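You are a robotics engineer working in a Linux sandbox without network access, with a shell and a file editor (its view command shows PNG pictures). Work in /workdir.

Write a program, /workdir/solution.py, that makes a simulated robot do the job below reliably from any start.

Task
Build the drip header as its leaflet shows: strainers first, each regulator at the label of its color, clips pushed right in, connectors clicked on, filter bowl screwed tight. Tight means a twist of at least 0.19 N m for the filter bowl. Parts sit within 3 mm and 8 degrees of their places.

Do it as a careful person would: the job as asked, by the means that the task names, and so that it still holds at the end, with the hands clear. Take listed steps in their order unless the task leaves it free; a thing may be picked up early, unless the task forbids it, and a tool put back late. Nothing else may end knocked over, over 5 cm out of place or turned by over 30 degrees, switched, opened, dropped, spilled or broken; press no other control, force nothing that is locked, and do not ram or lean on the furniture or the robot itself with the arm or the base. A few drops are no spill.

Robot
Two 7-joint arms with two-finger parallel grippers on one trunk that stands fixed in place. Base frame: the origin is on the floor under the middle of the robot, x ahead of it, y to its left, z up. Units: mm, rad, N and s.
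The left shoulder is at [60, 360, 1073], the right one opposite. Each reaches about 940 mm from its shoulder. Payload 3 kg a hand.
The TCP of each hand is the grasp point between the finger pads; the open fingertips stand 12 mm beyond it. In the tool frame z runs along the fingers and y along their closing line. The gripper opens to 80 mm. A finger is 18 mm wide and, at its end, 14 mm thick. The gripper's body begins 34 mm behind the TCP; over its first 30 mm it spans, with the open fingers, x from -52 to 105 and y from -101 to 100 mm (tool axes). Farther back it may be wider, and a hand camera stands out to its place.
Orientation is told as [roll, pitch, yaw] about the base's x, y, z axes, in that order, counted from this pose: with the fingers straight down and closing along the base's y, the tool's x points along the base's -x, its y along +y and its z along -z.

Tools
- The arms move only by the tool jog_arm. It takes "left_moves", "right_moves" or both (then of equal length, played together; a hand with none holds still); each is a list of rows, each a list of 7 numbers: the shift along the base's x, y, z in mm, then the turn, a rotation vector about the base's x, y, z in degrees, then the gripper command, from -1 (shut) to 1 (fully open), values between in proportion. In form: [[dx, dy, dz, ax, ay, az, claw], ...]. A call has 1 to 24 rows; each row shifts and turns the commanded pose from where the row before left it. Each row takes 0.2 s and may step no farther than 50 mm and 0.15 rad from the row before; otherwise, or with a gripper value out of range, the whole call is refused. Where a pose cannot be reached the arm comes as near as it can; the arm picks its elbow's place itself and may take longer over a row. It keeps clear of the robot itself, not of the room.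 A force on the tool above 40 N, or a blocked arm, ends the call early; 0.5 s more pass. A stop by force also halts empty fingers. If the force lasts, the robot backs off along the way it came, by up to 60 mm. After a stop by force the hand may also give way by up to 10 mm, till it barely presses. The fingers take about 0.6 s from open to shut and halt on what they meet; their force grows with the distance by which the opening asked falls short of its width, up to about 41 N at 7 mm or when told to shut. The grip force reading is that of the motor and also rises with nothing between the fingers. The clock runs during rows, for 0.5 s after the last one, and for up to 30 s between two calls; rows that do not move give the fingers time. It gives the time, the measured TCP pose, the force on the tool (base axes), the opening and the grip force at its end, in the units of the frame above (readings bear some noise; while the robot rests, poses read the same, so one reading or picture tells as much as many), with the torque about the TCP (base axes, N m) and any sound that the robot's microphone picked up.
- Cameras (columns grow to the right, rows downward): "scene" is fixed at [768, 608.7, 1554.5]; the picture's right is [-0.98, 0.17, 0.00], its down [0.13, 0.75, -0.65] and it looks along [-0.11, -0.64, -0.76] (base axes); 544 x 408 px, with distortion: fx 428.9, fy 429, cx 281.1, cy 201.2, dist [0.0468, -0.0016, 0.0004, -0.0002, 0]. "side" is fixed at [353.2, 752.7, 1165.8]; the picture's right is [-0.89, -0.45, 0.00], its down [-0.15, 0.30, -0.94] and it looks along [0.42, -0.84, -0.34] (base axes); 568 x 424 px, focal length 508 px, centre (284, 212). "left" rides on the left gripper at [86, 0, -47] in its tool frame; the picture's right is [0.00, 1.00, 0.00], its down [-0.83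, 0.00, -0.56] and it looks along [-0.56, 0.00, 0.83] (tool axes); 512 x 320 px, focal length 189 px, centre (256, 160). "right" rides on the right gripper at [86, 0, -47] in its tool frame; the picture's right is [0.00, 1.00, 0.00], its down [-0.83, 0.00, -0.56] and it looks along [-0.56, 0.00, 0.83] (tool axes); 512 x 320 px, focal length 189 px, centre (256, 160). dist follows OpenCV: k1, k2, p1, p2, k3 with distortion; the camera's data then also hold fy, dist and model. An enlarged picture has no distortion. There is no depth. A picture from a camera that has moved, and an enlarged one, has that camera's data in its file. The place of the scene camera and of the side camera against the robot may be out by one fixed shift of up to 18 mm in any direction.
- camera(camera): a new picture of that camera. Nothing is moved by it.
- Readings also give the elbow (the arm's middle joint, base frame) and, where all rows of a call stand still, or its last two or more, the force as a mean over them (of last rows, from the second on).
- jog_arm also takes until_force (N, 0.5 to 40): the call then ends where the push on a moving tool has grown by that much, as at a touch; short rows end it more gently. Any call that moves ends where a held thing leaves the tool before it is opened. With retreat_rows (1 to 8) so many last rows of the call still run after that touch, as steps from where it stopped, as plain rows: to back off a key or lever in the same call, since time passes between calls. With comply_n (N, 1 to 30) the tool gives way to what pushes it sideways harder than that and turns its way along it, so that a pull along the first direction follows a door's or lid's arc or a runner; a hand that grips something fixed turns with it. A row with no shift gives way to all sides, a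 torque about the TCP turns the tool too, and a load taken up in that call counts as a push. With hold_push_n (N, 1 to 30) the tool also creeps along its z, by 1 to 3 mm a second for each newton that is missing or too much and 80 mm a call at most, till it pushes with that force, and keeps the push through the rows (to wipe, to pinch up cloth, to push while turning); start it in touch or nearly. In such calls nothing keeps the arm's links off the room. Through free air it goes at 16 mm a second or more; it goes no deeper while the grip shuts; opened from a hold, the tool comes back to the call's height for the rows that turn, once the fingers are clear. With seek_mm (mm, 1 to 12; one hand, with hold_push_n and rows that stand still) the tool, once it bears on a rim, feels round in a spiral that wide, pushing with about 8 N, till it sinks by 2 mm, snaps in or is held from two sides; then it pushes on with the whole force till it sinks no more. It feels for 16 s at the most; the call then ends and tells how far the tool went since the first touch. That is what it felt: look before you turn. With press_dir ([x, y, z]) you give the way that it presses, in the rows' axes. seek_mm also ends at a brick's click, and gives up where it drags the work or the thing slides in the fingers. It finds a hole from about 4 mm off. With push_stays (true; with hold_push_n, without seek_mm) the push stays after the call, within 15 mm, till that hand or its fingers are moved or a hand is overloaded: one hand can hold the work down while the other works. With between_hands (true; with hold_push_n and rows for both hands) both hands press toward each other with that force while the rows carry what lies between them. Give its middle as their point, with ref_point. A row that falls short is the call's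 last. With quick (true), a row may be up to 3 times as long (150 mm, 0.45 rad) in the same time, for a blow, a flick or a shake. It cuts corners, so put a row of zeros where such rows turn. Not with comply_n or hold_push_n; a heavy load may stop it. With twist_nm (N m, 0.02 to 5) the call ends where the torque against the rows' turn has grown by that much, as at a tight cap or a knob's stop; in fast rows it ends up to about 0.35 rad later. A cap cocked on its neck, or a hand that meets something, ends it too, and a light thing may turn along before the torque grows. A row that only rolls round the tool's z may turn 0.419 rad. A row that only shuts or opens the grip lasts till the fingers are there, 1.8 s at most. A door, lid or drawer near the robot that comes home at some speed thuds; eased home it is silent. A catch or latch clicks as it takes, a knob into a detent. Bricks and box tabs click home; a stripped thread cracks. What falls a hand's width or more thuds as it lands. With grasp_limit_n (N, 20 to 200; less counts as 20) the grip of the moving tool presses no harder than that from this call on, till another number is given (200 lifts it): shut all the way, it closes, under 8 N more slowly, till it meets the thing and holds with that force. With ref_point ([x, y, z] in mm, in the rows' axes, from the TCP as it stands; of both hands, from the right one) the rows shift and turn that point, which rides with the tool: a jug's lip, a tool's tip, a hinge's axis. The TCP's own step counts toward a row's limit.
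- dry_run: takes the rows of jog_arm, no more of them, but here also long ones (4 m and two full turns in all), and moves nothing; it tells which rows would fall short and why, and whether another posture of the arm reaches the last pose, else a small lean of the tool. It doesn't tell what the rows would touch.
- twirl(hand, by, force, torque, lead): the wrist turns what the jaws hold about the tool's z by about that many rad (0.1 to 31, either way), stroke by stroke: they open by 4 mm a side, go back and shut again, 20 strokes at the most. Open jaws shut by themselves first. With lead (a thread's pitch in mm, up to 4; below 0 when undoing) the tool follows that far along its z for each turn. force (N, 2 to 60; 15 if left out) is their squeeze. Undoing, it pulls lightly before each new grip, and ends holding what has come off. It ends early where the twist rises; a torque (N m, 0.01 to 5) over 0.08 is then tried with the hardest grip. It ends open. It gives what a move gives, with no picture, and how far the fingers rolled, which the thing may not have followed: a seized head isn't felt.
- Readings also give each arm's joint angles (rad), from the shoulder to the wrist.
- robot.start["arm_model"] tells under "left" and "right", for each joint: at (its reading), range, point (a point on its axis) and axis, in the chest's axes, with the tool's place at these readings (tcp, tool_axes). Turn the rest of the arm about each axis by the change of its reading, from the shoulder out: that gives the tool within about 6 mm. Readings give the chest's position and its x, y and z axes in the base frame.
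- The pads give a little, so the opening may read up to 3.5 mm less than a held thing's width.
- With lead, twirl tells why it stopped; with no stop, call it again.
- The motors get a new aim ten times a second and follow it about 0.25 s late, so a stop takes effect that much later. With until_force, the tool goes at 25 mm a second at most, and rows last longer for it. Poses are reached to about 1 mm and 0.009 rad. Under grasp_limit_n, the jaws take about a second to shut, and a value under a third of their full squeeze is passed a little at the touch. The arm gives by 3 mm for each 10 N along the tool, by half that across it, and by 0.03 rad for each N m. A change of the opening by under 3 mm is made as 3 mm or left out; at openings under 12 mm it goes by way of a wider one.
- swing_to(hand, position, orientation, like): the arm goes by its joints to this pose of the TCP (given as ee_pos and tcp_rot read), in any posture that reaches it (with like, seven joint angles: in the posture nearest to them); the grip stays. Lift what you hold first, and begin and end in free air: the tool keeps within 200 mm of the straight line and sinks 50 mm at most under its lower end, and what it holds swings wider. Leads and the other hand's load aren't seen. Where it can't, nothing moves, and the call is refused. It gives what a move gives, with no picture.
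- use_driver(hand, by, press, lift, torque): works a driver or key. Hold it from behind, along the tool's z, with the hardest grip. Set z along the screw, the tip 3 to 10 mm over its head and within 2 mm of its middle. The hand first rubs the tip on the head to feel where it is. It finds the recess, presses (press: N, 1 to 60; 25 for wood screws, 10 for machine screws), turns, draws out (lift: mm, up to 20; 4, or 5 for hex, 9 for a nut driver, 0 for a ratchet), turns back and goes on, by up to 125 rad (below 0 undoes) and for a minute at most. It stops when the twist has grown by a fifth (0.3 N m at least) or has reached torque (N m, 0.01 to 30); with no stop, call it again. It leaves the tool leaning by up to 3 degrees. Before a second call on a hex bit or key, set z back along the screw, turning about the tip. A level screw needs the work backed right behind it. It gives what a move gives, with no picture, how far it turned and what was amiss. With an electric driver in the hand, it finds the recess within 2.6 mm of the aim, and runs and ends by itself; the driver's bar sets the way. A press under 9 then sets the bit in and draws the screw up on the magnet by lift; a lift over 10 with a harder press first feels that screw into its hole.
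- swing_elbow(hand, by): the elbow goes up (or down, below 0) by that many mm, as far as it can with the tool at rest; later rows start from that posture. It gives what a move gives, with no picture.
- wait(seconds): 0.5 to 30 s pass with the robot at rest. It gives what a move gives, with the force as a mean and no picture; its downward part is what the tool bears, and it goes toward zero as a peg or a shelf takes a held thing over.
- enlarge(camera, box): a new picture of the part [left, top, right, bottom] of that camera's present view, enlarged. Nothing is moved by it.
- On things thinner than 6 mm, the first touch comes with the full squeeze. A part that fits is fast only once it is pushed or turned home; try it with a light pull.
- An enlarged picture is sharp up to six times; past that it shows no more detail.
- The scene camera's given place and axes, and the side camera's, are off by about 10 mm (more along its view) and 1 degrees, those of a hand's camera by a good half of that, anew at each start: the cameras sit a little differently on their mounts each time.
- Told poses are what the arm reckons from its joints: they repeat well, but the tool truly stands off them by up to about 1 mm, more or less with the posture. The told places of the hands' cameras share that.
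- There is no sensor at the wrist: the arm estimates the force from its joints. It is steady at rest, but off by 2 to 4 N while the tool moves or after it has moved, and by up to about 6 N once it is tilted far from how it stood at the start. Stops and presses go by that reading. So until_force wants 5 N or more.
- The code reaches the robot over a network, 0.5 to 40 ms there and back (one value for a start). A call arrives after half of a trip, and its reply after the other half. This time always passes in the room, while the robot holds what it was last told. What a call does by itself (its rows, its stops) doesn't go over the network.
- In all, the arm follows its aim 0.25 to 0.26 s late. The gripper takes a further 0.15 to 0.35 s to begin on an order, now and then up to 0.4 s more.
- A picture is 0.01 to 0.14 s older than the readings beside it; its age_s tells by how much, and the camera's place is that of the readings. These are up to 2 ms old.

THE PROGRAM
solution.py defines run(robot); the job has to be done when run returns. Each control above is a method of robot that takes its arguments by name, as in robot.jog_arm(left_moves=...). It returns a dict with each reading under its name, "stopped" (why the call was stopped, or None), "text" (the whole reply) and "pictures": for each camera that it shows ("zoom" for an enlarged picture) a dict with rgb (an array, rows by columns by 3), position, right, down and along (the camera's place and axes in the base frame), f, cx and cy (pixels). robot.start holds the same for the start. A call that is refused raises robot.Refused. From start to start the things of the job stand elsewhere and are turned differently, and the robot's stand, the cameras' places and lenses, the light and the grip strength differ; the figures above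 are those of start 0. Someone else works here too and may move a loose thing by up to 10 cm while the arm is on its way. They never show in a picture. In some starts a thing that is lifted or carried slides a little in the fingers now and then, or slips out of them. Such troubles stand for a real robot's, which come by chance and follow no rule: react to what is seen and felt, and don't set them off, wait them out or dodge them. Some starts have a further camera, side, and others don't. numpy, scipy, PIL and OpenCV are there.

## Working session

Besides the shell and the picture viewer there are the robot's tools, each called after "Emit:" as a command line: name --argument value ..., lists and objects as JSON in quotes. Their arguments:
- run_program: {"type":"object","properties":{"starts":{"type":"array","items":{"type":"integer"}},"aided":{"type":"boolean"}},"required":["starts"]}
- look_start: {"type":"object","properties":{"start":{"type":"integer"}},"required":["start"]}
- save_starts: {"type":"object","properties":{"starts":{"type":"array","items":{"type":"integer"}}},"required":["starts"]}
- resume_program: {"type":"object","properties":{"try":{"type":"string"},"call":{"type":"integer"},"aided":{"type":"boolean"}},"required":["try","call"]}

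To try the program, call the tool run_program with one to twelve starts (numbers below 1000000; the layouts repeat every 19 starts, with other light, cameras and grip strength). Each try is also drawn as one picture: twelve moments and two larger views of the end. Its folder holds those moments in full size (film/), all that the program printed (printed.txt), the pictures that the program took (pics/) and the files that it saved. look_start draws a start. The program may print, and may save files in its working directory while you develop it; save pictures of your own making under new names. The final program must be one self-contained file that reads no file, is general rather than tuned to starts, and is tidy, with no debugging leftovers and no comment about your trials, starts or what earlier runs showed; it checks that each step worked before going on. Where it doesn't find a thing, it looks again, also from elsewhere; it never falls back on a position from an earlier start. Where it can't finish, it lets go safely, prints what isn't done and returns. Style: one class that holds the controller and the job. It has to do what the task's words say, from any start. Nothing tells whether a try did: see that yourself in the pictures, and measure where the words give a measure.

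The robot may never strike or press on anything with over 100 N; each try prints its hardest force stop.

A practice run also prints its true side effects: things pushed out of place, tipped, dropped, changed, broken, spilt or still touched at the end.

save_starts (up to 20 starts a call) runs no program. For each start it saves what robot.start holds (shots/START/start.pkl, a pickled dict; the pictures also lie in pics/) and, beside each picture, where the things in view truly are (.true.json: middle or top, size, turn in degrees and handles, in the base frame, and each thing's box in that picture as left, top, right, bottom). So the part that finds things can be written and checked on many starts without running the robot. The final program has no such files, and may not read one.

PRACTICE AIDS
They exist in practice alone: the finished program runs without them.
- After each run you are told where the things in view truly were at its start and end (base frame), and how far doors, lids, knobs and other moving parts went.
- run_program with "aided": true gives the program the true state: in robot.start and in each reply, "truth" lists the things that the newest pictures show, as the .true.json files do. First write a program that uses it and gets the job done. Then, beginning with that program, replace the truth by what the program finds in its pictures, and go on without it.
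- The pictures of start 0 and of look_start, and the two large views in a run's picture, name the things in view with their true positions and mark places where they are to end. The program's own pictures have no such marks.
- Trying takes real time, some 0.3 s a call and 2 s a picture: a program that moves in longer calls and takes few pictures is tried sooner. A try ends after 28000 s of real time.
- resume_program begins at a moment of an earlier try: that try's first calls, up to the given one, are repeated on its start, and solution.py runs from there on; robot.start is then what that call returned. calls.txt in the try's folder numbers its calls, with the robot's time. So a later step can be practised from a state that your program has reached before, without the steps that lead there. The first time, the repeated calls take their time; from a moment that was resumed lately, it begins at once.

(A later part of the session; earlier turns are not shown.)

```bash
cd /workdir && sed -n 420,650p src/p9_job.py
```

```text
            turn = np.cross(pose[:3, 2], target[:3, 2])
            target = nudged(pose, np.r_[target[:3, 3] - pose[:3, 3], turn], pose[:3, 3])
        return target @ inverted(self.held.pose)

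    def let_go(self):
        self.held.part.pose = self.held_pose()
        held, self.held = self.held, None
        self.set_opening(held.hand, held.grip.opening)
        self.move(held.hand, shifted(z=60) @ self.tool(held.hand), step=20)

    def set_down(self, errand):
        hand, part = errand.hand, errand.part
        self.fetch(errand)
        self.travel(hand, shifted(z=25) @ errand.drop)
        self.sight_held()
        self.move(hand, self.holding_at(shifted(z=10) @ errand.target))
        self.press(hand, self.holding_at(shifted(z=-0.5) @ errand.target), 6)
        self.let_go()
        self.loose.append(part)
        self.surveyed = any(abs(rest[2, 2] - errand.target[2, 2]) < 0.01 for rest in part.kind.rests)

    def drag(self, errand):
        hand, shift = errand.hand, difference(errand.pick, errand.drop)[0]
        self.press(hand, shifted(z=-8) @ self.approach(errand), 5)
        self.surveyed = False
        for pose in shifted(*np.outer(shift, np.linspace(0.1, 1, 10))) @ self.tool(hand):
            if self.jog(hand, self.rows(hand, [pose], 5, 0.1), hold_push_n=12, press_dir=DOWN.tolist()):
                break
        self.move(hand, shifted(z=50) @ self.tool(hand), step=15)

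    def free_hand(self):
        """Puts whatever is still in the fingers down on the bare bench."""
        held = self.held
        self.set_opening(held.hand, 0)
        if self.readings[held.hand + "_opening"] > 2.5:
            kind, arm = held.part.kind, list(SIDES).index(held.hand)
            spare = self.spare_poses(kind, self.tool(held.hand)[:3, 3], None)
            costs, tools = self.holds(kind, spare, self.reliefs(), [grip is held.grip for grip in kind.grips])
            best, grip = np.unravel_index(costs[:, arm].argmin(), costs[:, arm].shape)
            require(np.isfinite(costs[best, arm, grip]), f"there is no room to put the {held.part.name} down")
            self.travel(held.hand, shifted(z=25) @ tools[best, arm, grip])
            self.press(held.hand, tools[best, arm, grip], 6)
        self.let_go()

    # ------------------------------------------------------------ mounting

    def sight_seat(self, place, view):
        """Where a view shows a place to be: by the header, and for a connector by its regulator too."""
        seat, correction = self.header.pose @ place.seat, self.headers[view.hand] @ inverted(self.header.pose)
        for base in self.fixed:
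            beneath = place.name == "connector" and "regulator" in base.name and apart(base.pose, seat)[0] < 60
            if base is self.header or beneath:
                near = [*self.others(base), Record(body=self.held.body, pose=self.held_pose())]
                pose, edges = fit_edges(base.body, correction @ base.pose, [view], freedom(0.8, 0.1, 0.5),
                                        (2, 1.5, 1, 1), near)
                log(" base", (pose @ inverted(base.pose) @ seat - correction @ seat)[:3, 3], edges)
                correction = pose @ inverted(base.pose) if edges > 0.6 else correction
        return correction @ seat

    def push_home(self, seat):
        """Eases the held part past the rim, then pushes it; returns whether it is in far enough to be let go."""
        hand, kind = self.held.hand, self.held.part.kind
        self.press(hand, self.holding_at(seat, kind.short), 8)
        log(" eased", shortfall(kind, self.held_pose(), seat), np.array(self.readings[hand + "_force"]))
        for _ in range(2):
            if kind.push and shortfall(kind, self.held_pose(), seat) < kind.entered:
                self.press(hand, self.holding_at(seat, -kind.push), kind.push)
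                log(" pushed", shortfall(kind, self.held_pose(), seat), np.array(self.readings[hand + "_force"]), [l for l in self.readings["text"].split("\n") if "heard" in l])
            if shortfall(kind, self.held_pose(), seat) < 2:
                break
        return shortfall(kind, self.held_pose(), seat) < min(kind.entered, kind.short + 7)

    def insert(self, errand):
        """Takes a part to its place, lines it up, pushes it home and lets go."""
        hand, part, kind = errand.hand, errand.part, errand.part.kind
        self.fetch(errand)
        self.travel(hand, shifted(*(kind.short - kind.clear) * kind.way) @ errand.drop)
        sideways = (errand.drop @ inverted(errand.grip.pose))[:3, :3][:, kind.way == 0]
        for nudge in NUDGES:
            seat = shifted(*sideways @ nudge) @ self.sight_seat(errand.place, self.sight_held())
            self.move(hand, self.holding_at(seat, kind.clear - 5), within=0.4)
            if self.push_home(seat):
                self.let_go()
                require(self.confirm(errand), f"the {part.name} is not at its place")
                return
            self.move(hand, self.holding_at(seat, kind.clear), step=10)
        raise RuntimeError(f"the {part.name} does not go into its place")

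    def sight_mounted(self, hand, part, seat):
        """The best fit of a part at a seat, or on the way into it, in a new picture."""
        view = self.look(hand, middle(part.body, seat), 2.5)
        fits = [appraised(part.body, seat @ shifted(*-gap * part.kind.way), [view], freedom(1.5, 3, 2, 2),
                          (3, 2, 1.5, 1, 1), self.others(part)) for gap in (0, 5, 10, 15)]
        dump("seated", part.name, seat, [view], self.others(part))
        log(" seated", *[f"{shortfall(part.kind, fit.pose, seat):.1f}:{fit.colours:.2f}/{fit.edges:.2f}" for fit in fits], *difference(seat, fits[0].pose))
        return max(fits, key=lambda fit: fit.merit - abs(shortfall(part.kind, fit.pose, seat)) / 100)

    def confirm(self, errand):
        """Looks whether a part is at its place, and takes hold again of one that stands short of its seat."""
        hand, part, place = errand.hand, errand.part, errand.place
        seat = self.headers[hand] @ place.seat
        for _ in range(3):
            fit = self.sight_mounted(hand, part, seat)
            gap = shortfall(part.kind, fit.pose, seat)
            if fit.edges < 0.65 or fit.colours < 0.13:
                return False
            if gap < part.kind.short + 2.5:
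                part.pose = self.header.pose @ place.seat
                self.fixed.append(part)
                self.places = [other for other in self.places if other is not place]
                return True
            part.pose = seat @ shifted(*-gap * part.kind.way)
            pose = part.pose @ inverted(errand.target) @ errand.drop
            self.move(hand, shifted(z=35) @ pose, within=0.6)
            self.grasp(errand, pose)
            self.push_home(seat)
            self.let_go()
        raise RuntimeError(f"the {part.name} stands short of its seat")

    def recover(self, errand, offset):
        """Empties the hand, sees whether a lost part has fallen into its place, and surveys the bench anew."""
        if self.held:
            self.free_hand()
        if errand and any(place is errand.place for place in self.places):
            self.travel(errand.hand, shifted(z=60) @ errand.drop, errand.grip.opening)
            self.confirm(errand)
        self.take_stock(self.scan(offset))

    def mount_parts(self):
        """Mounts the parts step by step; after any surprise the bench is surveyed anew."""
        errand, vain_rounds = None, 0
        while self.header is None or self.places:
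            require(vain_rounds < PATIENCE, "the work does not get on")
            before, offset = len(self.places), (0, 40, -30)[vain_rounds % 3]
            try:
                if self.header is None:
                    self.get_bearings(offset)
                if not self.surveyed:
                    self.recover(errand, offset)
                if self.places:
                    save(self)
                    errand = None
                    errand = self.plan([place for place in self.places if place.step == self.places[0].step])
                    log("ERRAND", self.readings["time"], errand.deed.__name__, errand.part.name, errand.hand, errand.cost, errand.place.seat[1, 3] if errand.place else errand.target[:3, 3], errand.grip.width, errand.pick[:3, 3], errand.pick[:3, 2], errand.drop[:3, 2])
                    errand.deed(errand)
            except (RuntimeError, self.robot.Refused) as trouble:
                print("Setback:", trouble)
                log("SETBACK", self.readings["time"], trouble)
                self.surveyed = False
            vain_rounds = vain_rounds + 1 if len(self.places) == before else 0

    def stroke_for(self, bowl):
        """The hand and its poses, clockwise round the bowl, for the longest stroke that has room."""
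        reliefs, strokes = self.reliefs(bowl), []
        for hand, tilt, side in product(SIDES, (20, 35, 45, 55, 62), (1, -1)):
            grip = Record(pose=shifted(z=68) @ leaning(0, tilt, side), width=48, opening=62)
            tools = self.headers[hand] @ inverted(self.header.pose) @ bowl.pose
            tools = tools @ turned("z", np.arange(120, -121, -5)) @ grip.pose
            postures, costs = inverse(self.arms[hand], tools)
            costs += crowding(reliefs, tools, grip)
            smooth = np.abs(np.diff(postures, axis=0)).max(1) < 0.35
            strokes += [(costs[first:last + 1].max() + 80 / (last - first), hand, tools[first:last + 1])
                        for first, last in combinations(range(len(tools)), 2)
                        if 4 <= last - first <= 16 and smooth[first:last].all()]
        cost, hand, tools = min(strokes, key=lambda stroke: stroke[0])
        log("stroke", cost, hand, len(tools), tools[0][:3, 2], tools[-1][:3, 2], tools[0][2, 0])
        require(np.isfinite(cost), "there is no room to turn the bowl")
        return hand, tools

    def turn_bowl(self, hand, tools, limit, **options):
        """Turns the bowl stroke by stroke, till three in a row are stopped or a limit in degrees is reached."""
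        self.travel(hand, tools[0], 62)
        angle = refusals = 0
        while refusals < 3 and angle < limit:
            self.set_opening(hand, 0)
            require(self.readings[hand + "_opening"] > 40, "the bowl is not in the fingers")
            stop = self.jog(hand, self.rows(hand, tools[1:], 5, 0.065), **options)
            done = apart(tools[0], self.tool(hand))[1]
            angle, refusals = angle + done, refusals + 1 if stop else 0
            log(" turn", done, angle, bool(stop), np.array(self.readings[hand + "_wrist_torque"]), [l for l in self.readings["text"].split("\n") if "heard" in l])
            self.set_opening(hand, 62)
            self.move(hand, *tools[:round(done / 5) + 1][::-1])
        self.move(hand, shifted(z=60) @ tools[0])
        return angle, refusals == 3

    def tighten_bowl(self):
        """Screws the bowl down till the twist rises; one that jams high on its thread is backed off first."""
        save(self)
        bowl, angle = self.fixed[-1], 0
        hand, tools = self.stroke_for(bowl)
        home = self.headers[hand] @ inverted(self.header.pose) @ bowl.pose @ shifted(z=-THREAD_DEPTH)
        for _ in range(3):
            try:
                if angle:
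                    self.turn_bowl(hand, tools[::-1], angle + 90)
                angle, tight = self.turn_bowl(hand, tools, 6 * 360, twist_nm=TIGHT_TWIST)
                if tight and shortfall(bowl.kind, self.sight_mounted(hand, bowl, home).pose, home) < THREAD_DEPTH / 2:
                    return
                angle *= tight
            except (RuntimeError, self.robot.Refused) as trouble:
                print("Setback:", trouble)
                log("SETBACK", self.readings["time"], trouble)
                angle = 0
                self.set_opening(hand, 62)
        raise RuntimeError("the bowl does not get tight")

    def withdraw(self):
        """Leaves nothing in the fingers and takes both hands clear of the bench."""
        try:
            if self.held:
                self.free_hand()
            self.park()
        except (RuntimeError, self.robot.Refused) as trouble:
            print("The hands are not clear:", trouble)

    def run(self):
        try:
            self.mount_parts()
            self.tighten_bowl()
            print("The drip header is built.")
        except (RuntimeError, self.robot.Refused) as trouble:
            missing = ", ".join(place.name for place in self.places) if self.header else "all parts"
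            print(f"Not done, as {trouble}. Still to mount: {missing or 'nothing'}. The bowl is not screwed tight.")
        self.withdraw()


def run(robot):
    DripHeaderJob(robot).run()
```

```bash
cd /workdir && cat src/p4_vision.py
```

```text
# ---------------------------------------------------------------- pictures

FILM = np.array([512, 320])

# Brightness, red over green and green over blue (logarithms, against the bench top): means, spreads.
COLOURS = {
    "bench": (-0.10, 0.00, 0.00, 0.17, 0.016, 0.016),
    "glass": (-0.12, 0.04, 0.06, 0.17, 0.03, 0.02),
    "white": (0.20, 0.13, 0.10, 0.20, 0.03, 0.025),
    "dark": (-1.00, 0.13, 0.07, 0.38, 0.045, 0.035),
    "mesh": (-0.62, 0.04, 0.01, 0.15, 0.028, 0.02),
    "board": (-0.45, 0.44, 0.35, 0.28, 0.06, 0.09),
    "wood": (-0.20, 0.34, 0.37, 0.30, 0.04, 0.06),
    "yellow": (-0.52, 0.33, 0.95, 0.38, 0.06, 0.26),
    "red": (-0.65, 1.00, 0.13, 0.30, 0.20, 0.06),
    "green": (-0.70, -0.38, 0.50, 0.35, 0.22, 0.13),
    "blue": (-0.50, -0.15, -0.36, 0.28, 0.14, 0.11),
}
BLENDS = {**{colour: [colour] for colour in COLOURS}, "label": LABEL_COLOURS,
          "mesh": ["mesh", "dark"], "pane": ["glass", "mesh", "dark"], "steel": ["white", "glass", "mesh", "dark"]}
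CHANNELS = list(BLENDS)


def colour_features(rgb):
    logs = np.log(cv2.GaussianBlur(rgb.astype(np.float32), (0, 0), 0.8) + 12)
    return logs @ np.float32([[1 / 3, 1, 0], [1 / 3, -1, 1], [1 / 3, 0, -1]])


def bench_tint(views):
    """The commonest bluish colour of a camera's pictures of the bench."""
    tints = np.vstack([colour_features(view.rgb)[::4, ::4, 1:].reshape(-1, 2) for view in views])
    counts, *bins = np.histogram2d(*tints.T, bins=40, range=[(-0.4, 0.0), (-0.35, 0.05)])
    peak = np.unravel_index(cv2.GaussianBlur(counts, (0, 0), 1).argmax(), counts.shape)
    rough = np.array([edges[index] for edges, index in zip(bins, peak)])
    return np.median(tints[np.abs(tints - rough).max(1) < 0.04], axis=0)


def colour_evidence(view):
    """For each pixel and channel, from -1 (another colour) to 1 (that colour)."""
    features = colour_features(view.rgb)
    features[..., 1:] -= view.camera.tint
    bench = np.abs(features[..., 1:]).max(2) < 0.03
    features[..., 0] -= np.percentile(features[bench, 0], 60) if bench.mean() > 0.03 else np.log(160)
    fits = {colour: -4 * np.log1p((((features - np.float32(model[:3])) / np.float32(model[3:])) ** 2).sum(2) / 5)
            - np.float32(np.log(model[3:]).sum()) for colour, model in COLOURS.items()}
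    evidence = []
    for blend in BLENDS.values():
        rival = np.max([fit - 2 * (colour != "bench") for colour, fit in fits.items() if colour not in blend], 0)
        evidence.append(np.tanh((np.max([fits[colour] for colour in blend], 0) - np.maximum(rival, -1)) / 2))
    return np.dstack(evidence) * view.open[..., None]


def eye(view):
    return view.tool @ view.camera.mount


def project(view, points):
    """Pixel places of points, their depths, and which of them lie in the picture."""
    return on_film(view, placed(inverted(eye(view)), points))


def on_film(view, points):
    depths = np.maximum(points[..., 2], 1)
    pixels = points[..., :2] * (view.f / depths)[..., None] + np.float32(view.centre)
    columns, rows = pixels[..., 0], pixels[..., 1]
    return pixels, depths, (depths > 20) & (columns > 1) & (rows > 1) & (columns < FILM[0] - 1) & (rows < FILM[1] - 1)


def sampled(image, pixels, inside, *channel):
    """The image's values at pixel places; 0 outside."""
    pixels = (pixels * inside[..., None]).astype(int)
    return image[(pixels[..., 1], pixels[..., 0], *channel)] * inside


def silhouette(view, pieces, pose, margin):
    """The pixels that the pieces cover, widened by a margin in mm."""
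    mask = np.zeros(view.rgb.shape[:2], np.uint8)
    for piece in pieces:
        pixels, depths, _ = project(view, placed(pose, piece.corners))
        if depths.min() > 5:
            fill(mask, pixels, margin * view.f / depths.mean(), 1)
    return mask > 0


def fill(image, corners, margin, value):
    """Paints the hull of the corners, widened by a margin."""
    hull = cv2.convexHull(np.round((corners - 0.5) * 16).astype(np.int32))
    cv2.fillConvexPoly(image, hull, value, shift=4)
    if margin >= 0.75:
        cv2.polylines(image, [hull], True, value, round(2 * margin), shift=4)


def explain(view, known):
    """Takes a known thing's pixels out of the evidence for others."""
    for colour in sorted({piece.colour for piece in known.body.pieces}):
        mask = silhouette(view, [piece for piece in known.body.pieces if piece.colour == colour], known.pose, 2)
        view.evidence[mask & (view.evidence[..., CHANNELS.index(colour)] > -0.6), 1:] = -0.25


def support(body, poses, views, others=None):
    """For each pose: the seen area of a thing, and that area counted by how its colours match.

    Given the other things, there is only one pose, and what they hide of it is left out.
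    """
    channels = np.array([CHANNELS.index(colour) for colour in body.colours])
    skin, normals = np.float32(body.points), np.float32(body.normals)
    seen, matched = np.zeros(len(poses)), np.zeros(len(poses))
    for view in views:
        local = np.float32(inverted(eye(view)) @ poses)
        near = np.flatnonzero(on_film(view, placed(local, skin[::len(skin) // 8]))[2].any(1))
        for some in np.array_split(near, len(near) // 500 + 1):
            pixels, _, inside = on_film(view, placed(local[some], skin))
            if others is not None:
                inside &= shown(body.points, body, poses[0], view, others)
            sights = unit(np.einsum("nij,ni->nj", local[some, :3, :3], -local[some, :3, 3]) - skin.mean(0))
            facing = np.maximum(sights @ normals.T, 0) * inside * body.spacing ** 2
            seen[some] += facing.sum(1)
            matched[some] += (facing * sampled(view.evidence, pixels, inside, channels)).sum(1)
    return seen, matched


def middle(body, pose):
    return placed(pose, (body.corners.min(0) + body.corners.max(0))[None] / 2)[..., 0, :]


def climb(body, poses, views, spread, rounds):
    """Random search from the poses for the best colour match; spread's rows are the free twists."""
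    rng = np.random.default_rng(0)
    for step in range(rounds + 1):
        best = poses[np.argsort(-support(body, poses, views)[1])[:5]]
        twists = rng.normal(size=(70, len(spread))) @ spread * 0.7 ** step
        poses = np.r_[best, nudged(np.resize(best, (70, 4, 4)), twists, middle(body, best[0]))]
    return best[0]


def hidden(points, viewpoint, body, pose):
    """Which of the points a body hides from a viewpoint."""
    local = placed(inverted(pose), np.r_[points, [viewpoint]])
    heights = body.planes[..., :3] @ local.T + body.planes[..., 3:] + 0.3
    starts, rises = heights[..., :-1], heights[..., -1:] - heights[..., :-1]
    crossing = -starts / np.where(np.abs(rises) < 1e-9, 1e-9, rises)
    enter = np.where(rises <= -1e-9, crossing, 0).max(1, initial=0)
    leave = np.where(rises > -1e-9, crossing, 1).min(1, initial=1)
    return (enter < leave).any(0)


def shown(points, body, pose, view, others):
    """Which of a thing's own points a view shows."""
    points = placed(pose, points)
    visible = project(view, points)[2]
    for other in [Record(body=body, pose=pose), *view.own_hand, *others]:
        visible[visible] = ~hidden(points[visible], eye(view)[:3, 3], other.body, other.pose)
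    return visible


def outline(body, pose, view, others):
    """The points of a thing's edges that a view shows, and their directions, in its own frame."""
    viewpoint, edges = eye(view)[:3, 3], [body.edges]
    for frame, z0, z1, r0, r1 in (piece.barrel for piece in body.pieces if piece.barrel):
        x, y, _ = placed(inverted(pose @ frame), viewpoint[None])[0]
        if z1 - z0 > 3 and np.hypot(x, y) > 1.5 * r0:
            for angle in np.arctan2(y, x) + np.array([-1, 1]) * np.arccos(r0 / np.hypot(x, y)):
                ends = np.c_[np.outer([r0, r1], [np.cos(angle), np.sin(angle)]), [z0, z1]]
                edges.append(stroke(*placed(frame, ends), 0.4 * body.spacing))
    edges = np.vstack(edges)
    edges = edges[shown(edges[:, :3], body, pose, view, others)]
    return edges[:, :3], edges[:, 3:]


def edge_planes(view, points, directions, reach):
    """Seeks an edge within reach of each point: the planes through the camera and it, and its contrast."""
    pixels, depths, _ = project(view, points)
    along = unit(project(view, points + 0.1 * directions)[0] - pixels)
    across = along[:, ::-1] * (-1, 1)
    span = max(2.5, reach * view.f / np.median(depths))
    offsets = np.arange(-round(2 * span) - 2, round(2 * span) + 3) / 2
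    profile = 0
    for slide in (-1.5, 0, 1.5):
        probes = (pixels + slide * along)[:, None] + offsets[:, None] * across[:, None] - 0.5
        profile += cv2.remap(view.smooth, probes.astype(np.float32), None, cv2.INTER_LINEAR,
                             borderMode=cv2.BORDER_REPLICATE)
    slopes, offsets = np.linalg.norm(profile[:, 4:] - profile[:, :-4], axis=2) / 6, offsets[2:-2]
    peaks = (slopes[:, 1:-1] >= slopes[:, :-2]) & (slopes[:, 1:-1] > slopes[:, 2:])
    strengths = peaks * np.sqrt(slopes[:, 1:-1]) * np.exp(-(offsets[1:-1] / span) ** 2)
    best, each = strengths.argmax(1) + 1, np.arange(len(points))
    before, at, after = (slopes[each, best + step] for step in (-1, 0, 1))
    found = offsets[best] + np.clip((before - after) / (before - 2 * at + after - 1e-6), -1, 1) / 4
    rays = np.c_[(pixels + found[:, None] * across - view.centre) / view.f, np.ones(len(points))]
    return unit(np.cross(rays, np.c_[along, np.zeros(len(points))])), at * peaks.any(1)


def sight(body, pose, view, others, reach):
    """Points of a thing's edges, each with the plane (camera axes) and the weight of the edge seen near it."""
    points, directions = outline(body, pose, view, others)
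    if len(points) == 0:
        return view, points, points, np.zeros(0)
    normals, contrast = edge_planes(view, placed(pose, points), directions @ pose[:3, :3].T, reach)
    return view, points, normals, np.minimum(contrast / 12, 1) * (contrast > 2.5)


def fit_edges(body, pose, views, spread, reaches, others=(), camera=None, guesses=None):
    """Moves a pose, within the twists of spread, till the thing's edges lie on those in the views.

    Given a camera, its mount is fitted too; guesses are first poses, one for each view.
    Returns the pose and the share of its edges that were found.
    """
    amounts = np.zeros(len(spread) + 6)
    mount_spread = np.diag([8, 8, 8, 0.02, 0.02, 0.02]) * (camera is not None)
    for reach in reaches:
        sightings = [sight(body, guess, view, others, reach)
                     for view, guess in zip(views, guesses or [pose] * len(views))]
        trust = np.hstack([sighting[3] for sighting in sightings])
        for scale in reach * np.array([8, 4, 2, 1, 0.5, 0.5] if guesses else [0.6, 0.33, 0.33]):
            pivot, slopes, misses = middle(body, pose), [], []
            for view, points, normals, _ in sightings:
                world, outward = placed(pose, points), normals @ eye(view)[:3, :3].T
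                local = placed(inverted(eye(view)), world)
                slopes.append(np.c_[np.c_[outward, np.cross(world - pivot, outward)] @ spread.T,
                                    -np.c_[normals, np.cross(local, normals)] @ mount_spread])
                misses.append((normals * local).sum(1))
            slopes, misses = np.vstack(slopes), np.hstack(misses)
            weights = trust / (1 + (misses / scale) ** 2) / (0.5 * reach) ** 2
            change = -np.linalg.solve(slopes.T @ (weights[:, None] * slopes) + np.eye(len(amounts)),
                                      slopes.T @ (weights * misses) + amounts)
            amounts += change
            pose = nudged(pose, change[:-6] @ spread, pivot)
            if camera:
                camera.mount = camera.mount @ nudged(np.eye(4), change[-6:] @ mount_spread, np.zeros(3))
        guesses = None
    met = (np.abs(misses) < reaches[-1] * (0.4 + 0.08 * body.spacing)) & (trust > 0)
    return pose, met.sum() / max(len(met), 20)


def fit_held(body, pose, view, others):
    """The pose of a part between the fingers, where it may have slid, and the share of its edges that were found."""
    axes, fits = view.tool[:3, :3].T, []
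    play = np.block([[np.diag([2, 0.5, 2]) @ axes, np.zeros((3, 3))],
                     [np.zeros((3, 3)), np.diag(np.radians([0.5, 4, 0.5])) @ axes]])
    slides = np.r_[np.zeros((1, 6)), np.random.default_rng(0).normal(size=(40, 6)) * (1, 0, 1, 0, 1, 0)] @ play
    for scale in (1, 2.5):
        fits += [fit_edges(body, start, [view], play, (1.6 * scale, 1.5, 1, 0.7, 0.4), others)
                 for start in nudged(pose, scale * slides, view.tool[:3, 3])]
        best = max(fits, key=lambda fit: fit[1] - sum(apart(pose, fit[0])) / 80)
        if best[1] > 0.62:
            break
    return best


def freedom(slide, spin, rise=0.0, tip=0.0):
    """Twists of a thing on the bench: mm along it, degrees about the vertical, mm up, degrees over."""
    return np.diag([slide, slide, rise, *np.radians([tip, tip, spin])])


def set_aside(view, fixtures, bench):
    """Clears the evidence of fixed things and of wide areas that are not the bench top; marks the rest as bare."""
    foreign = view.evidence[..., 0] <= 0
    for fixture in fixtures:
        explain(view, fixture)
        foreign &= ~silhouette(view, fixture.body.pieces, fixture.pose, 3)
    radius = round(36 * view.f / (eye(view)[2, 3] - bench))
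    disc = cv2.getStructuringElement(cv2.MORPH_ELLIPSE, (2 * radius + 1,) * 2)
    padded = np.pad(np.uint8(foreign), 2 * radius, constant_values=1)
    wide = cv2.dilate(cv2.morphologyEx(padded, cv2.MORPH_OPEN, disc), np.ones((5, 5)))
    wide = wide[2 * radius:-2 * radius, 2 * radius:-2 * radius] > 0
    view.evidence[wide & view.open, 1:] = -0.25
    view.bare = ~wide & view.open


def yawed(body, rest, step):
    """The poses of a thing that rests in one way on z = 0, with its middle over the origin."""
    pose = shifted(*-middle(body, rest)[:2], -placed(rest, body.corners)[:, 2].min()) @ rest
    return turned("z", np.arange(0, 360, 360 if body.round and abs(rest[2, 2]) > 0.99 else step)) @ pose


def proposals(body, rests, views, floor):
    """Poses of a thing, in each way it can rest on a floor's relief, wherever the views show one of its colours."""
    step, poses = 1.6 * body.spacing, []
    channels = [CHANNELS.index(colour) for colour in set(body.colours)]
    tinted = [view.evidence[..., channels].max(2) for view in views]
    x, y = (axis.ravel() for axis in np.meshgrid(np.arange(470, 1050, step), np.arange(-680, 680, step)))
    z = floor[tuple(np.int32(np.c_[x, y] - MAP_ORIGIN).T)]
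    spots = np.unique(np.r_[np.c_[x, y, z], np.c_[x, y, np.full(len(x), floor.min())]], axis=0)
    for rest in rests:
        ways = yawed(body, rest, 20)
        points = spots + middle(body, ways[0])
        votes = sum(sampled(image, *project(view, points)[::2]) for view, image in zip(views, tinted))
        poses += [shifted(*spots[votes > 0.5].T) @ way for way in ways]
    return np.concatenate(poses)


def appraised(body, pose, views, spread, reaches, others):
    """A thing fitted near a pose, with the shares of its colours and edges that the views bear out."""
    pose, edges = fit_edges(body, pose, views, spread, reaches, others)
    seen, matched = np.ravel(support(body, pose[None], views, others))
    colours = matched / (seen + 0.05 * len(body.points) * body.spacing ** 2)
    return Record(body=body, pose=pose, weight=matched * edges, colours=colours, edges=edges,
                  merit=edges + colours / 2)


def settle(body, poses, views, others, loose):
    """The best fit of a thing near the given poses: flat on the bench or, if it is loose, propped up."""
    starts = np.array([climb(body, pose[None], views, freedom(body.spacing, 10), 6) for pose in poses])
    fits = [appraised(body, pose, views, freedom(3, 4, 2 * loose), (3, 2, 1.5, 1), others) for pose in starts]
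    best = max(fits, key=lambda fit: fit.weight)
    if not loose:
        return best
    propped = climb(body, starts, views, freedom(5, 8, 7, 14), 9)
    propped = appraised(body, propped, views, freedom(2, 4, 2, 4), (3, 2, 1.5, 1), others)
    return propped if propped.weight > 1.2 * best.weight else best


def find(body, rests, count, views, floor, others, loose=True):
    """Up to count things of one shape, best first; the search goes on while any of them is doubtful."""
    views = [Record(**{**vars(view), "evidence": view.evidence.copy()}) for view in views]
    poses, found = proposals(body, rests, views, floor), []
    places, ways = middle(body, poses), np.c_[poses[:, 2], poses[:, 0, :3] > 0.01].round(2)
    seen, matched = support(body, poses, views)
    ranks = matched / (seen + 0.2 * len(body.points) * body.spacing ** 2)
    reach = 0.25 * np.ptp(body.corners, axis=0).max()
    for _ in range(count + 6):
        if sum(fit.merit > 0.88 for fit in found) == count or len(poses) == 0 or ranks.max() < -0.1:
            break
        distances = np.linalg.norm(places - places[ranks.argmax()], axis=1)
        near = np.flatnonzero((distances < 2 * reach) & (ranks > -1))
        near = near[np.argsort(-matched[near])]
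        firsts = near[np.sort(np.unique(ways[near], axis=0, return_index=True)[1])[:3]]
        fit = settle(body, poses[firsts], views, others, loose)
        ranks[(distances < reach) | (np.linalg.norm(places - middle(body, fit.pose), axis=1) < reach)] = -1
        if fit.merit > 0.55 and fit.colours > 0.15:
            found.append(fit)
            for view in views:
                explain(view, fit)
            near = np.flatnonzero((np.linalg.norm(places - middle(body, fit.pose), axis=1) < 5 * reach) & (ranks > -1))
            matched[near] = support(body, poses[near], views)[1]
            ranks[near] = matched[near] / (seen[near] + 0.2 * len(body.points) * body.spacing ** 2)
    return sorted(found, key=lambda fit: -fit.merit)[:count]
```

```bash
cd /workdir && cat src/p1_geometry.py src/p2_shapes.py src/p3_things.py
```

```text
"""Builds the drip header: strainers, regulators, clips, connectors, filter screen, bowl.

Lengths are in mm. A pose is a 4 x 4 matrix in the base frame. The z axis of a round part
runs from its foot to its top; the x axis of a clip runs from its handle to its tips.
"""
from itertools import combinations, permutations, product
from types import SimpleNamespace as Record

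import cv2
import numpy as np
from scipy.spatial import ConvexHull
from scipy.spatial.transform import Rotation


def require(condition, trouble):
    if not condition:
        raise RuntimeError(trouble)


# ---------------------------------------------------------------- poses

def rotated(vector):
    """The pose, or poses, of a turn about the origin by a rotation vector."""
    vector = np.array(vector, float)
    pose = np.zeros(vector.shape[:-1] + (4, 4))
    pose[..., :3, :3] = Rotation.from_rotvec(vector).as_matrix()
    pose[..., 3, 3] = 1
    return pose


def turned(axis, degrees):
    return rotated(np.multiply.outer(np.radians(degrees), np.eye(3)["xyz".index(axis)]))


def shifted(x=0.0, y=0.0, z=0.0):
    shift = np.stack(np.broadcast_arrays(x, y, z), -1)
    pose = np.tile(np.eye(4), shift.shape[:-1] + (1, 1))
    pose[..., :3, 3] = shift
    return pose


def inverted(pose):
    return np.linalg.inv(pose)


def placed(pose, points):
    """Points of a thing's own frame in the frame that its pose, or poses, are told in."""
    return points @ np.swapaxes(pose[..., :3, :3], -1, -2) + pose[..., None, :3, 3]


def difference(start, end):
    """The shift and the rotation vector that lead from one pose to another."""
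    turn = end[..., :3, :3] @ np.swapaxes(start[..., :3, :3], -1, -2)
    return end[..., :3, 3] - start[..., :3, 3], Rotation.from_matrix(turn).as_rotvec()


def nudged(pose, twist, pivot):
    """The pose after a shift (twist[:3]) and a turn (twist[3:]) about a pivot."""
    motion = rotated(twist[..., 3:])
    motion[..., :3, 3] = twist[..., :3] + pivot - motion[..., :3, :3] @ pivot
    return motion @ pose


def apart(start, end):
    """The distance in mm and the angle in degrees between two poses."""
    shift, turn = difference(start, end)
    return np.linalg.norm(shift), np.degrees(np.linalg.norm(turn))


def leaning(azimuth, tilt, side=1):
    """Fingers that lean from straight down toward an azimuth; side 1 has the camera ahead."""
    return turned("z", azimuth) @ turned("y", -tilt) @ np.diag([side, -side, -1.0, 1.0])


def unit(vectors):
    return vectors / (np.linalg.norm(vectors, axis=-1, keepdims=True) + 1e-9)


# ---------------------------------------------------------------- arms

EASY_POSTURE = np.array([0, 0.4, 0, 1.6, 0, 1.3, -0.8])
POSTURE_SPREAD = np.array([1.2, 0.7, 0.3, 0.8, 1.2, 1.2, 2.8])
POSTURE_WEIGHT = np.array([0, 0, 0.6, 0, 0.3, 0, 0])


def arm_model(start, hand):
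    """An arm's joint axes, with a table of postures from which to solve for a pose."""
    told, chest = start["arm_model"][hand], np.eye(4)
    chest[:3, :3], chest[:3, 3] = np.transpose(start["chest axes"]), start["chest position"]
    tool = shifted(*told["tcp"])
    tool[:3, :3] = Rotation.from_matrix(np.transpose(told["tool_axes"])).as_matrix()
    arm = Record(zero=np.array(told["at"]), limits=np.transpose(told["range"]), tool=chest @ tool,
                 points=placed(chest, np.array(told["point"])),
                 axes=unit(np.array(told["axis"])) @ chest[:3, :3].T)
    arm.postures = EASY_POSTURE + POSTURE_SPREAD * np.random.default_rng(0).uniform(-1, 1, (6000, 7))
    arm.keys = pose_keys(forward(arm, arm.postures)[0])
    arm.handicaps = np.float32(0.5 * (arm.keys ** 2).sum(1) + 0.06 * arm.postures[:, 4] ** 2)
    return arm


def pose_keys(poses):
    wrist = poses[:, :3, 3] - 200 * poses[:, :3, 2]
    return np.hstack([wrist / 400, poses[:, :3, 0], poses[:, :3, 2]]).astype(np.float32)


def forward(arm, postures):
    """For each posture: the tool's pose, a point on each joint's axis and that axis."""
    link, points, axes = np.tile(np.eye(4), (len(postures), 1, 1)), [], []
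    for point, axis, angle in zip(arm.points, arm.axes, (postures - arm.zero).T):
        points.append(link[:, :3, :3] @ point + link[:, :3, 3])
        axes.append(link[:, :3, :3] @ axis)
        joint = rotated(np.outer(angle, axis))
        joint[:, :3, 3] = point - joint[:, :3, :3] @ point
        link = link @ joint
    return link @ arm.tool, np.stack(points, 1), np.stack(axes, 1)


def inverse(arm, poses):
    """Postures for the tool's poses, and the strain of each: infinite where out of reach."""
    nearness = pose_keys(poses) @ arm.keys.T - arm.handicaps
    postures = arm.postures[nearness.argmax(1)]
    low, high = arm.limits[0] + 0.1, arm.limits[1] - 0.1
    low[3] = 0.62
    for step in range(40):
        tool, points, axes = forward(arm, postures)
        shift, turn = difference(tool, poses)
        error = np.hstack([shift / 300, turn])
        size = np.linalg.norm(error, axis=1, keepdims=True)
        slopes = np.concatenate([np.cross(axes, tool[:, None, :3, 3] - points) / 300, axes], 2)
        crowding = np.maximum(low + 0.35 - postures, 0) - np.maximum(postures - high + 0.35, 0)
        pull = (POSTURE_WEIGHT * (EASY_POSTURE - postures) + crowding) * (0.5 if step < 28 else 0)
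        wanted = error / np.maximum(1, size / 0.4) - (pull[:, None] @ slopes)[:, 0]
        normal = np.swapaxes(slopes, 1, 2) @ slopes + 1e-3 * np.eye(6)
        change = pull + (slopes @ np.linalg.solve(normal, wanted[..., None]))[..., 0]
        postures = np.clip(postures + np.clip(change, -0.4, 0.4), low, high)
    strain = (POSTURE_WEIGHT * (postures - EASY_POSTURE) ** 2 + 40 * crowding ** 2).sum(1)
    return postures, np.where(size[:, 0] < 2e-3, strain, np.inf)


def strains(arm, poses):
    """The strain of each pose, solved for only where the wrist is within reach."""
    result = np.full(len(poses), np.inf)
    near = np.linalg.norm(poses[:, :3, 3] - 200 * poses[:, :3, 2] - arm.points[1], axis=1) < 806
    if near.any():
        result[near] = inverse(arm, poses[near])[1]
    return result


# ---------------------------------------------------------------- shapes

FACETS = 16


def solid(corners, colour):
    """A convex piece: its corners, bounding planes, faces and sharp edges."""
    corners = np.array(corners, float)
    hull = ConvexHull(corners)
    planes = np.unique(hull.equations.round(4), axis=0)
    edges = [corners[np.delete(hull.simplices[face], corner)]
             for (face, corner), other in np.ndenumerate(hull.neighbors)
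             if face < other and hull.equations[face, :3] @ hull.equations[other, :3] < 0.85]
    return Record(corners=corners, planes=planes, colour=colour, edges=edges, barrel=None,
                  faces=corners[hull.simplices], normals=hull.equations[:, :3])


def block(xs, ys, zs, colour):
    return solid(list(product(xs, ys, zs)), colour)


def ring(radius, z, count):
    angles = np.arange(count) * 2 * np.pi / count
    return np.c_[radius * np.cos(angles), radius * np.sin(angles), np.full(count, z)]


def lathed(*sections, frame=np.eye(4)):
    """Round pieces about a frame's z axis, from rows of z0, z1, r0, r1 and colour."""
    pieces = []
    for z0, z1, r0, r1, colour in sections:
        piece = solid(placed(frame, np.r_[ring(r0, z0, FACETS), ring(r1, z1, FACETS)]), colour)
        piece.edges, piece.barrel = [], (frame, z0, z1, r0, r1)
        pieces.append(piece)
    return pieces


def stroke(start, end, spacing):
    """Points along a line, each followed by the line's direction."""
    count = max(1, round(np.linalg.norm(end - start) / spacing))
    points = start + np.outer((np.arange(count) + 0.5) / count, end - start)
    return np.c_[points, np.tile(unit(end - start), (count, 1))]


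def shape(pieces, spacing):
    """A union of pieces, with samples of its skin and of the edges that show from any side."""
    planes = np.tile([0, 0, 0, -1.0], (len(pieces), max(len(p.planes) for p in pieces), 1))
    skin, colours, edges = [], [], []
    for index, piece in enumerate(pieces):
        planes[index, :len(piece.planes)] = piece.planes
        sides = piece.faces[:, 1:] - piece.faces[:, :1]
        areas = np.cumsum(np.linalg.norm(np.cross(sides[:, 0], sides[:, 1]), axis=1) / 2)
        face = np.searchsorted(areas, np.arange(spacing ** 2 / 2, areas[-1], spacing ** 2))
        shares = np.outer(np.arange(1, len(face) + 1), [0.7549, 0.5698]) % 1
        shares = np.where(shares.sum(1, keepdims=True) > 1, 1 - shares, shares)
        points = piece.faces[face, 0] + np.einsum("ni,nij->nj", shares, sides[face])
        skin.append(np.c_[points, piece.normals[face]])
        colours += [piece.colour] * len(face)
        edges += [stroke(start, end, 0.7 * spacing) for start, end in piece.edges]
        if piece.barrel:
            frame, z0, z1, r0, r1 = piece.barrel
            for radius, z in ((r0, z0), (r1, z1)):
                rim = placed(frame, ring(radius, z, 24))
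                edges.append(np.c_[rim, unit(np.roll(rim, 1, 0) - np.roll(rim, -1, 0))])
    skin, edges = np.vstack(skin), np.vstack(edges)
    probes = skin[:, :3] + 0.05 * skin[:, 3:]
    bare = ((planes[..., :3] @ probes.T + planes[..., 3:]).max(1) > 0).all(0)
    edges = edges[np.unique(edges[:, :3].round(1), axis=0, return_index=True)[1]]
    return Record(pieces=pieces, planes=planes, spacing=spacing, edges=edges,
                  points=skin[bare, :3], normals=skin[bare, 3:], colours=np.array(colours)[bare],
                  corners=np.vstack([piece.corners for piece in pieces]),
                  round=all(piece.barrel for piece in pieces))


def hull_points(body):
    return np.r_[body.points, body.edges[:, :3], body.corners]


def slab(*levels):
    """A piece of the hand, from rows of z and the extents in x and y there."""
    return solid([(x, y, z) for z, xs, ys in levels for x in xs for y in ys], "white")


TOLD_MOUNT = shifted(86, 0, -47) @ turned("y", -34.14) @ turned("z", 90)
FINGER = shape([slab((12, (-9, 9), (0, 14)), (-10, (-9, 9), (0, 15))),
                slab((-10, (-9, 9), (0, 17)), (-22, (-11, 11), (0, 27)), (-36, (-11, 11), (0, 27)))], 3.5)
PALM = shape([slab((-34, (-20, 20), (-102, 102)), (-100, (-32, 32), (-102, 102)))], 8)
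WRIST = shape([slab((-45, (-53, -20), (-17, 17)), (-82, (-53, -20), (-17, 17))),
               slab((-42, (75, 110), (-15, 15)), (-76, (75, 110), (-15, 15))),
               slab((-58, (80, 100), (-8, 8)), (-125, (10, 40), (-8, 8))),
               *lathed((-300, -100, 66, 52, "white"))], 12)


def hand_points(opening, fingers_only=False):
    finger = hull_points(FINGER) + (0, opening / 2, 0)
    return np.vstack([finger, finger * (1, -1, 1), *map(hull_points, () if fingers_only else (PALM, WRIST))])


# ---------------------------------------------------------------- the things on the bench

SOCKETS = (0.0, -65.0, -130.0, -195.0)
FILTER = 90.0
LABEL_COLOURS = ("green", "red", "yellow", "blue")


def header_shape(labels):
    """The header, about the foot of the first socket's axis; the labels lie toward -x."""
    pieces = [block((-59.6, 50), (-243.5, 155), (0, 17.4), "board"),
              *lathed((-233, -219, 14.1, 14.1, "dark"), (-219, 133, 12.2, 12.2, "dark"),
                      (133, 155.2, 13.1, 13.1, "yellow"), frame=shifted(z=33) @ turned("x", -90)),
              *lathed((19, 52, 26.8, 26.8, "dark"), (52, 68.3, 20.5, 19.6, "dark"),
                      (68.3, 83.2, 9.3, 8, "dark"), frame=shifted(y=FILTER))]
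    for y, label in zip(SOCKETS, labels):
        pieces += [block((-58.5, -35), (y - 28, y + 28), (18.36, 18.4), label),
                   *lathed((30, 87.1, 16.9, 16.9, "dark"), (87.1, 87.14, 11.6, 11.6, "dark"), frame=shifted(y=y))]
    return shape(pieces, 8)


def label_points(y):
    return np.array(list(product(range(-55, -38, 4), y + np.arange(-24, 25, 4), [18.4])))


def rack_shape():
    holes = [lathed((16, 16.04, 10.8, 10.8, "wood"), frame=shifted(x, y))[0] for x in (-32, 32) for y in (-32, 32)]
    return shape([block((-50, 50), (-60, 60), (0, 4), "wood"), block((-51, 51), (-51, 51), (4, 16), "wood"),
                  *holes], 8)


def regulator_shape(colour):
    return shape(lathed((0, 10.6, 9.4, 10, colour), (10.6, 17.6, 7, 7, colour), (17.6, 23.8, 9.5, 9.5, colour),
                        (23.8, 27.5, 15, 15, colour), (27.5, 55.7, 13, 13, colour),
                        (55.7, 71, 7.3, 7.5, "dark"), (71, 74, 7.5, 6.2, "dark")), 4.5)


def clip_shape():
    fork = [solid([(x, side * y, z) for x, y in ((4.5, 7.4), (4.5, 12.4), (23.5, 7.4), (23.5, 12.4),
                                                 (28.5, 9), (28.5, 10.9)) for z in (0, 3.5)], "white")
            for side in (-1, 1)] + [block((-7.5, 4.5), (-12.4, 12.4), (0, 3.5), "white")]
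    for piece in fork:
        piece.edges = [edge for edge in piece.edges if edge[:, 2].min() > 0]
    return shape([block((-28.2, -5.2), (-5.8, 5.8), (0.8, 17.4), "white"), *fork], 3)


def across(z, width, cost, offset=0.0):
    """A spot where the fingers close across a round part, with the TCP offset toward the hand."""
    return shifted(-offset, 0, z), width, cost, GRIP_TILTS


def endwise(length):
    """The spots where the fingers close on the two ends of a round part."""
    return [(shifted(z=length / 2) @ turned("x", 90) @ shifted(x, 0, 4.5), length, 5 + abs(x) / 3, [0])
            for x in (0, -5, 5)]


def clip_spots():
    """The spots where the fingers close on a clip's handle and, if it has tumbled, on its whole length."""
    return [(shifted(-22, 0, 16.8), 11.6, 0, GRIP_TILTS), (shifted(-12, 0, 18.5), 11.6, 4, GRIP_TILTS),
            *[(shifted(-16.7, 0, 19) @ turned("z", yaw), 23, 5, GRIP_TILTS) for yaw in (-90, 90)],
            *[(shifted(0.2, 0, 7) @ inverted(rest) @ shifted(0, 4, 6.7) @ turned("z", 90), 56.7, 6, (-40, -20, 20, 40))
              for rest in TUMBLED]]


def grips_at(body, spots):
    """The grips in which only the pads touch a part; those cost more that have the camera see it end on."""
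    grips = []
    for frame, width, cost, tilts in spots:
        for tilt, side in product(tilts, (1, -1)):
            pose = frame @ leaning(0, tilt, side)
            x, y, z = placed(inverted(pose), hull_points(body)).T
            on_palm = (z < -31) & (np.abs(x) < 24)
            on_fingers = (np.abs(x) < 9.5) & (np.abs(z) < 12.5) & (np.abs(y) > width / 2 + 0.5)
            end_on = body.round * max(abs(unit((pose @ TOLD_MOUNT)[:3, 3] - frame[:3, 3])[2]) - 0.9, 0)
            awkward = 30 * end_on + 0.5 * (side < 0) + (min(tilt, 65) / 40 - 1) ** 2
            if not (on_palm | on_fingers).any():
                grips += [Record(pose=pose, width=width, opening=min(width + gap, 80), cost=cost + awkward + extra)
                          for gap, extra in ((14, 0), (7, 3))]
    return grips


def kind_of_part(body, rests, spots, seat, way, clear, entered, short=0, push=0):
    """What the job knows of a kind of part.

    rests: the ways in which it can lie on the bench.
    spots: where to hold it, as a frame for the TCP, the width there, a cost, and the hand's tilts.
    seat: its x and z against its socket or the filter; way: the direction in which it goes in.
    In mm before the seat it is still free (clear), past the rim (entered) and let go (short).
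    push: the force that drives it home.
    """
    return Record(body=body, rests=rests, grips=grips_at(body, spots), seat=seat, way=way, clear=clear,
                  entered=entered, short=short, push=push)


STANDING, LYING, UPENDED = np.eye(4), turned("y", 90), turned("x", 180)
TUMBLED = [turned("x", 115), turned("x", -115), UPENDED]
DOWN, AHEAD = np.array([0, 0, -1.0]), np.array([1.0, 0, 0])
GRIP_TILTS = (-40, -20, 0, 20, 35, 45, 55, 65, 90, 115, 135)
RACK = rack_shape()
KINDS = {
    **{colour + " regulator": kind_of_part(
        regulator_shape(colour), [STANDING, LYING],
        [across(46, 26, 0, 3.5), across(72, 15, 3), across(26, 30, 4, 3), *endwise(74)],
        seat=(0, 63), way=DOWN, clear=52, entered=19, push=16) for colour in LABEL_COLOURS},
    "connector": kind_of_part(
        shape(lathed((0, 20.1, 13.45, 13.45, "yellow"), (20.1, 24.7, 12.6, 12.6, "yellow"),
                     (24.7, 26.2, 12.6, 11.1, "yellow"), (26.2, 32, 5.3, 4.4, "yellow"),
                     (32, 38, 5.7, 4.4, "yellow"), (38, 44, 5.7, 4.3, "yellow")), 4), [STANDING, LYING],
        [across(17, 26.9, 0, 3.5), across(8, 26.9, 2, 3.5), *endwise(44)],
        seat=(0, 119), way=DOWN, clear=32, entered=16.5, push=26),
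    "bowl": kind_of_part(
        shape(lathed((0, 20, 25.7, 25.8, "mesh"), (20, 82.8, 24, 23.8, "pane"),
                     (82.8, 85.5, 23.8, 21.3, "glass")), 7), [STANDING, LYING, UPENDED],
        [across(68, 48, 0), across(40, 48, 2), across(15, 51.5, 4)],
        seat=(0, 63), way=DOWN, clear=78, entered=3.5),
    "screen": kind_of_part(
        shape(lathed((0, 8, 14.8, 14.8, "dark"), (8, 52.3, 14.35, 14.35, "steel"),
                     (52.3, 60, 14.9, 14.9, "dark"), (60, 60.04, 11, 11, "dark")), 4.5), [STANDING, LYING],
        [across(45, 29.5, 0, 2), across(25, 29.5, 3, 2), *endwise(60)],
        seat=(0, 68), way=DOWN, clear=28, entered=10, push=10),
    "clip": kind_of_part(
        clip_shape(), [STANDING, *TUMBLED, turned("y", -90)], clip_spots(),
        seat=(-12, 77.2), way=AHEAD, clear=42, entered=24, push=22),
    "strainer": kind_of_part(
        shape(lathed((0, 1.8, 9.85, 9.85, "mesh"), (1.8, 14.8, 9.33, 9.33, "mesh"), (14.8, 16.6, 9.9, 9.9, "mesh"),
                     (17.56, 17.6, 7.9, 7.9, "white"), (17.6, 54.5, 3.33, 3.33, "white"),
                     (54.5, 58.1, 3.33, 1.55, "white")), 3), [STANDING, LYING],
        [across(55, 6.8, 0), across(55, 6.8, 2, 7), across(36, 6.8, 3, 9), across(9, 19.7, 4, 7)],
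        seat=(0, 44), way=DOWN, clear=55, entered=10, short=6),
}
FINGERTIPS = Record(body=Record(round=True), grips=[
    Record(pose=leaning(0, tilt, side) @ shifted(9 * side, y, -13), width=gap, opening=gap, cost=(tilt + gap) / 30)
    for tilt in (10, 25, 35, 45, 55) for side in (1, -1) for gap, y in ((0, 0), (80, -47), (80, 47))])


def thing(name, pose):
    return Record(name=name, kind=KINDS[name], body=KINDS[name].body, pose=pose)


def shortfall(kind, pose, seat):
    """How far a part still has to go along its way to a seat."""
    return (seat - pose)[:3, 3] @ seat[:3, :3] @ kind.way
```

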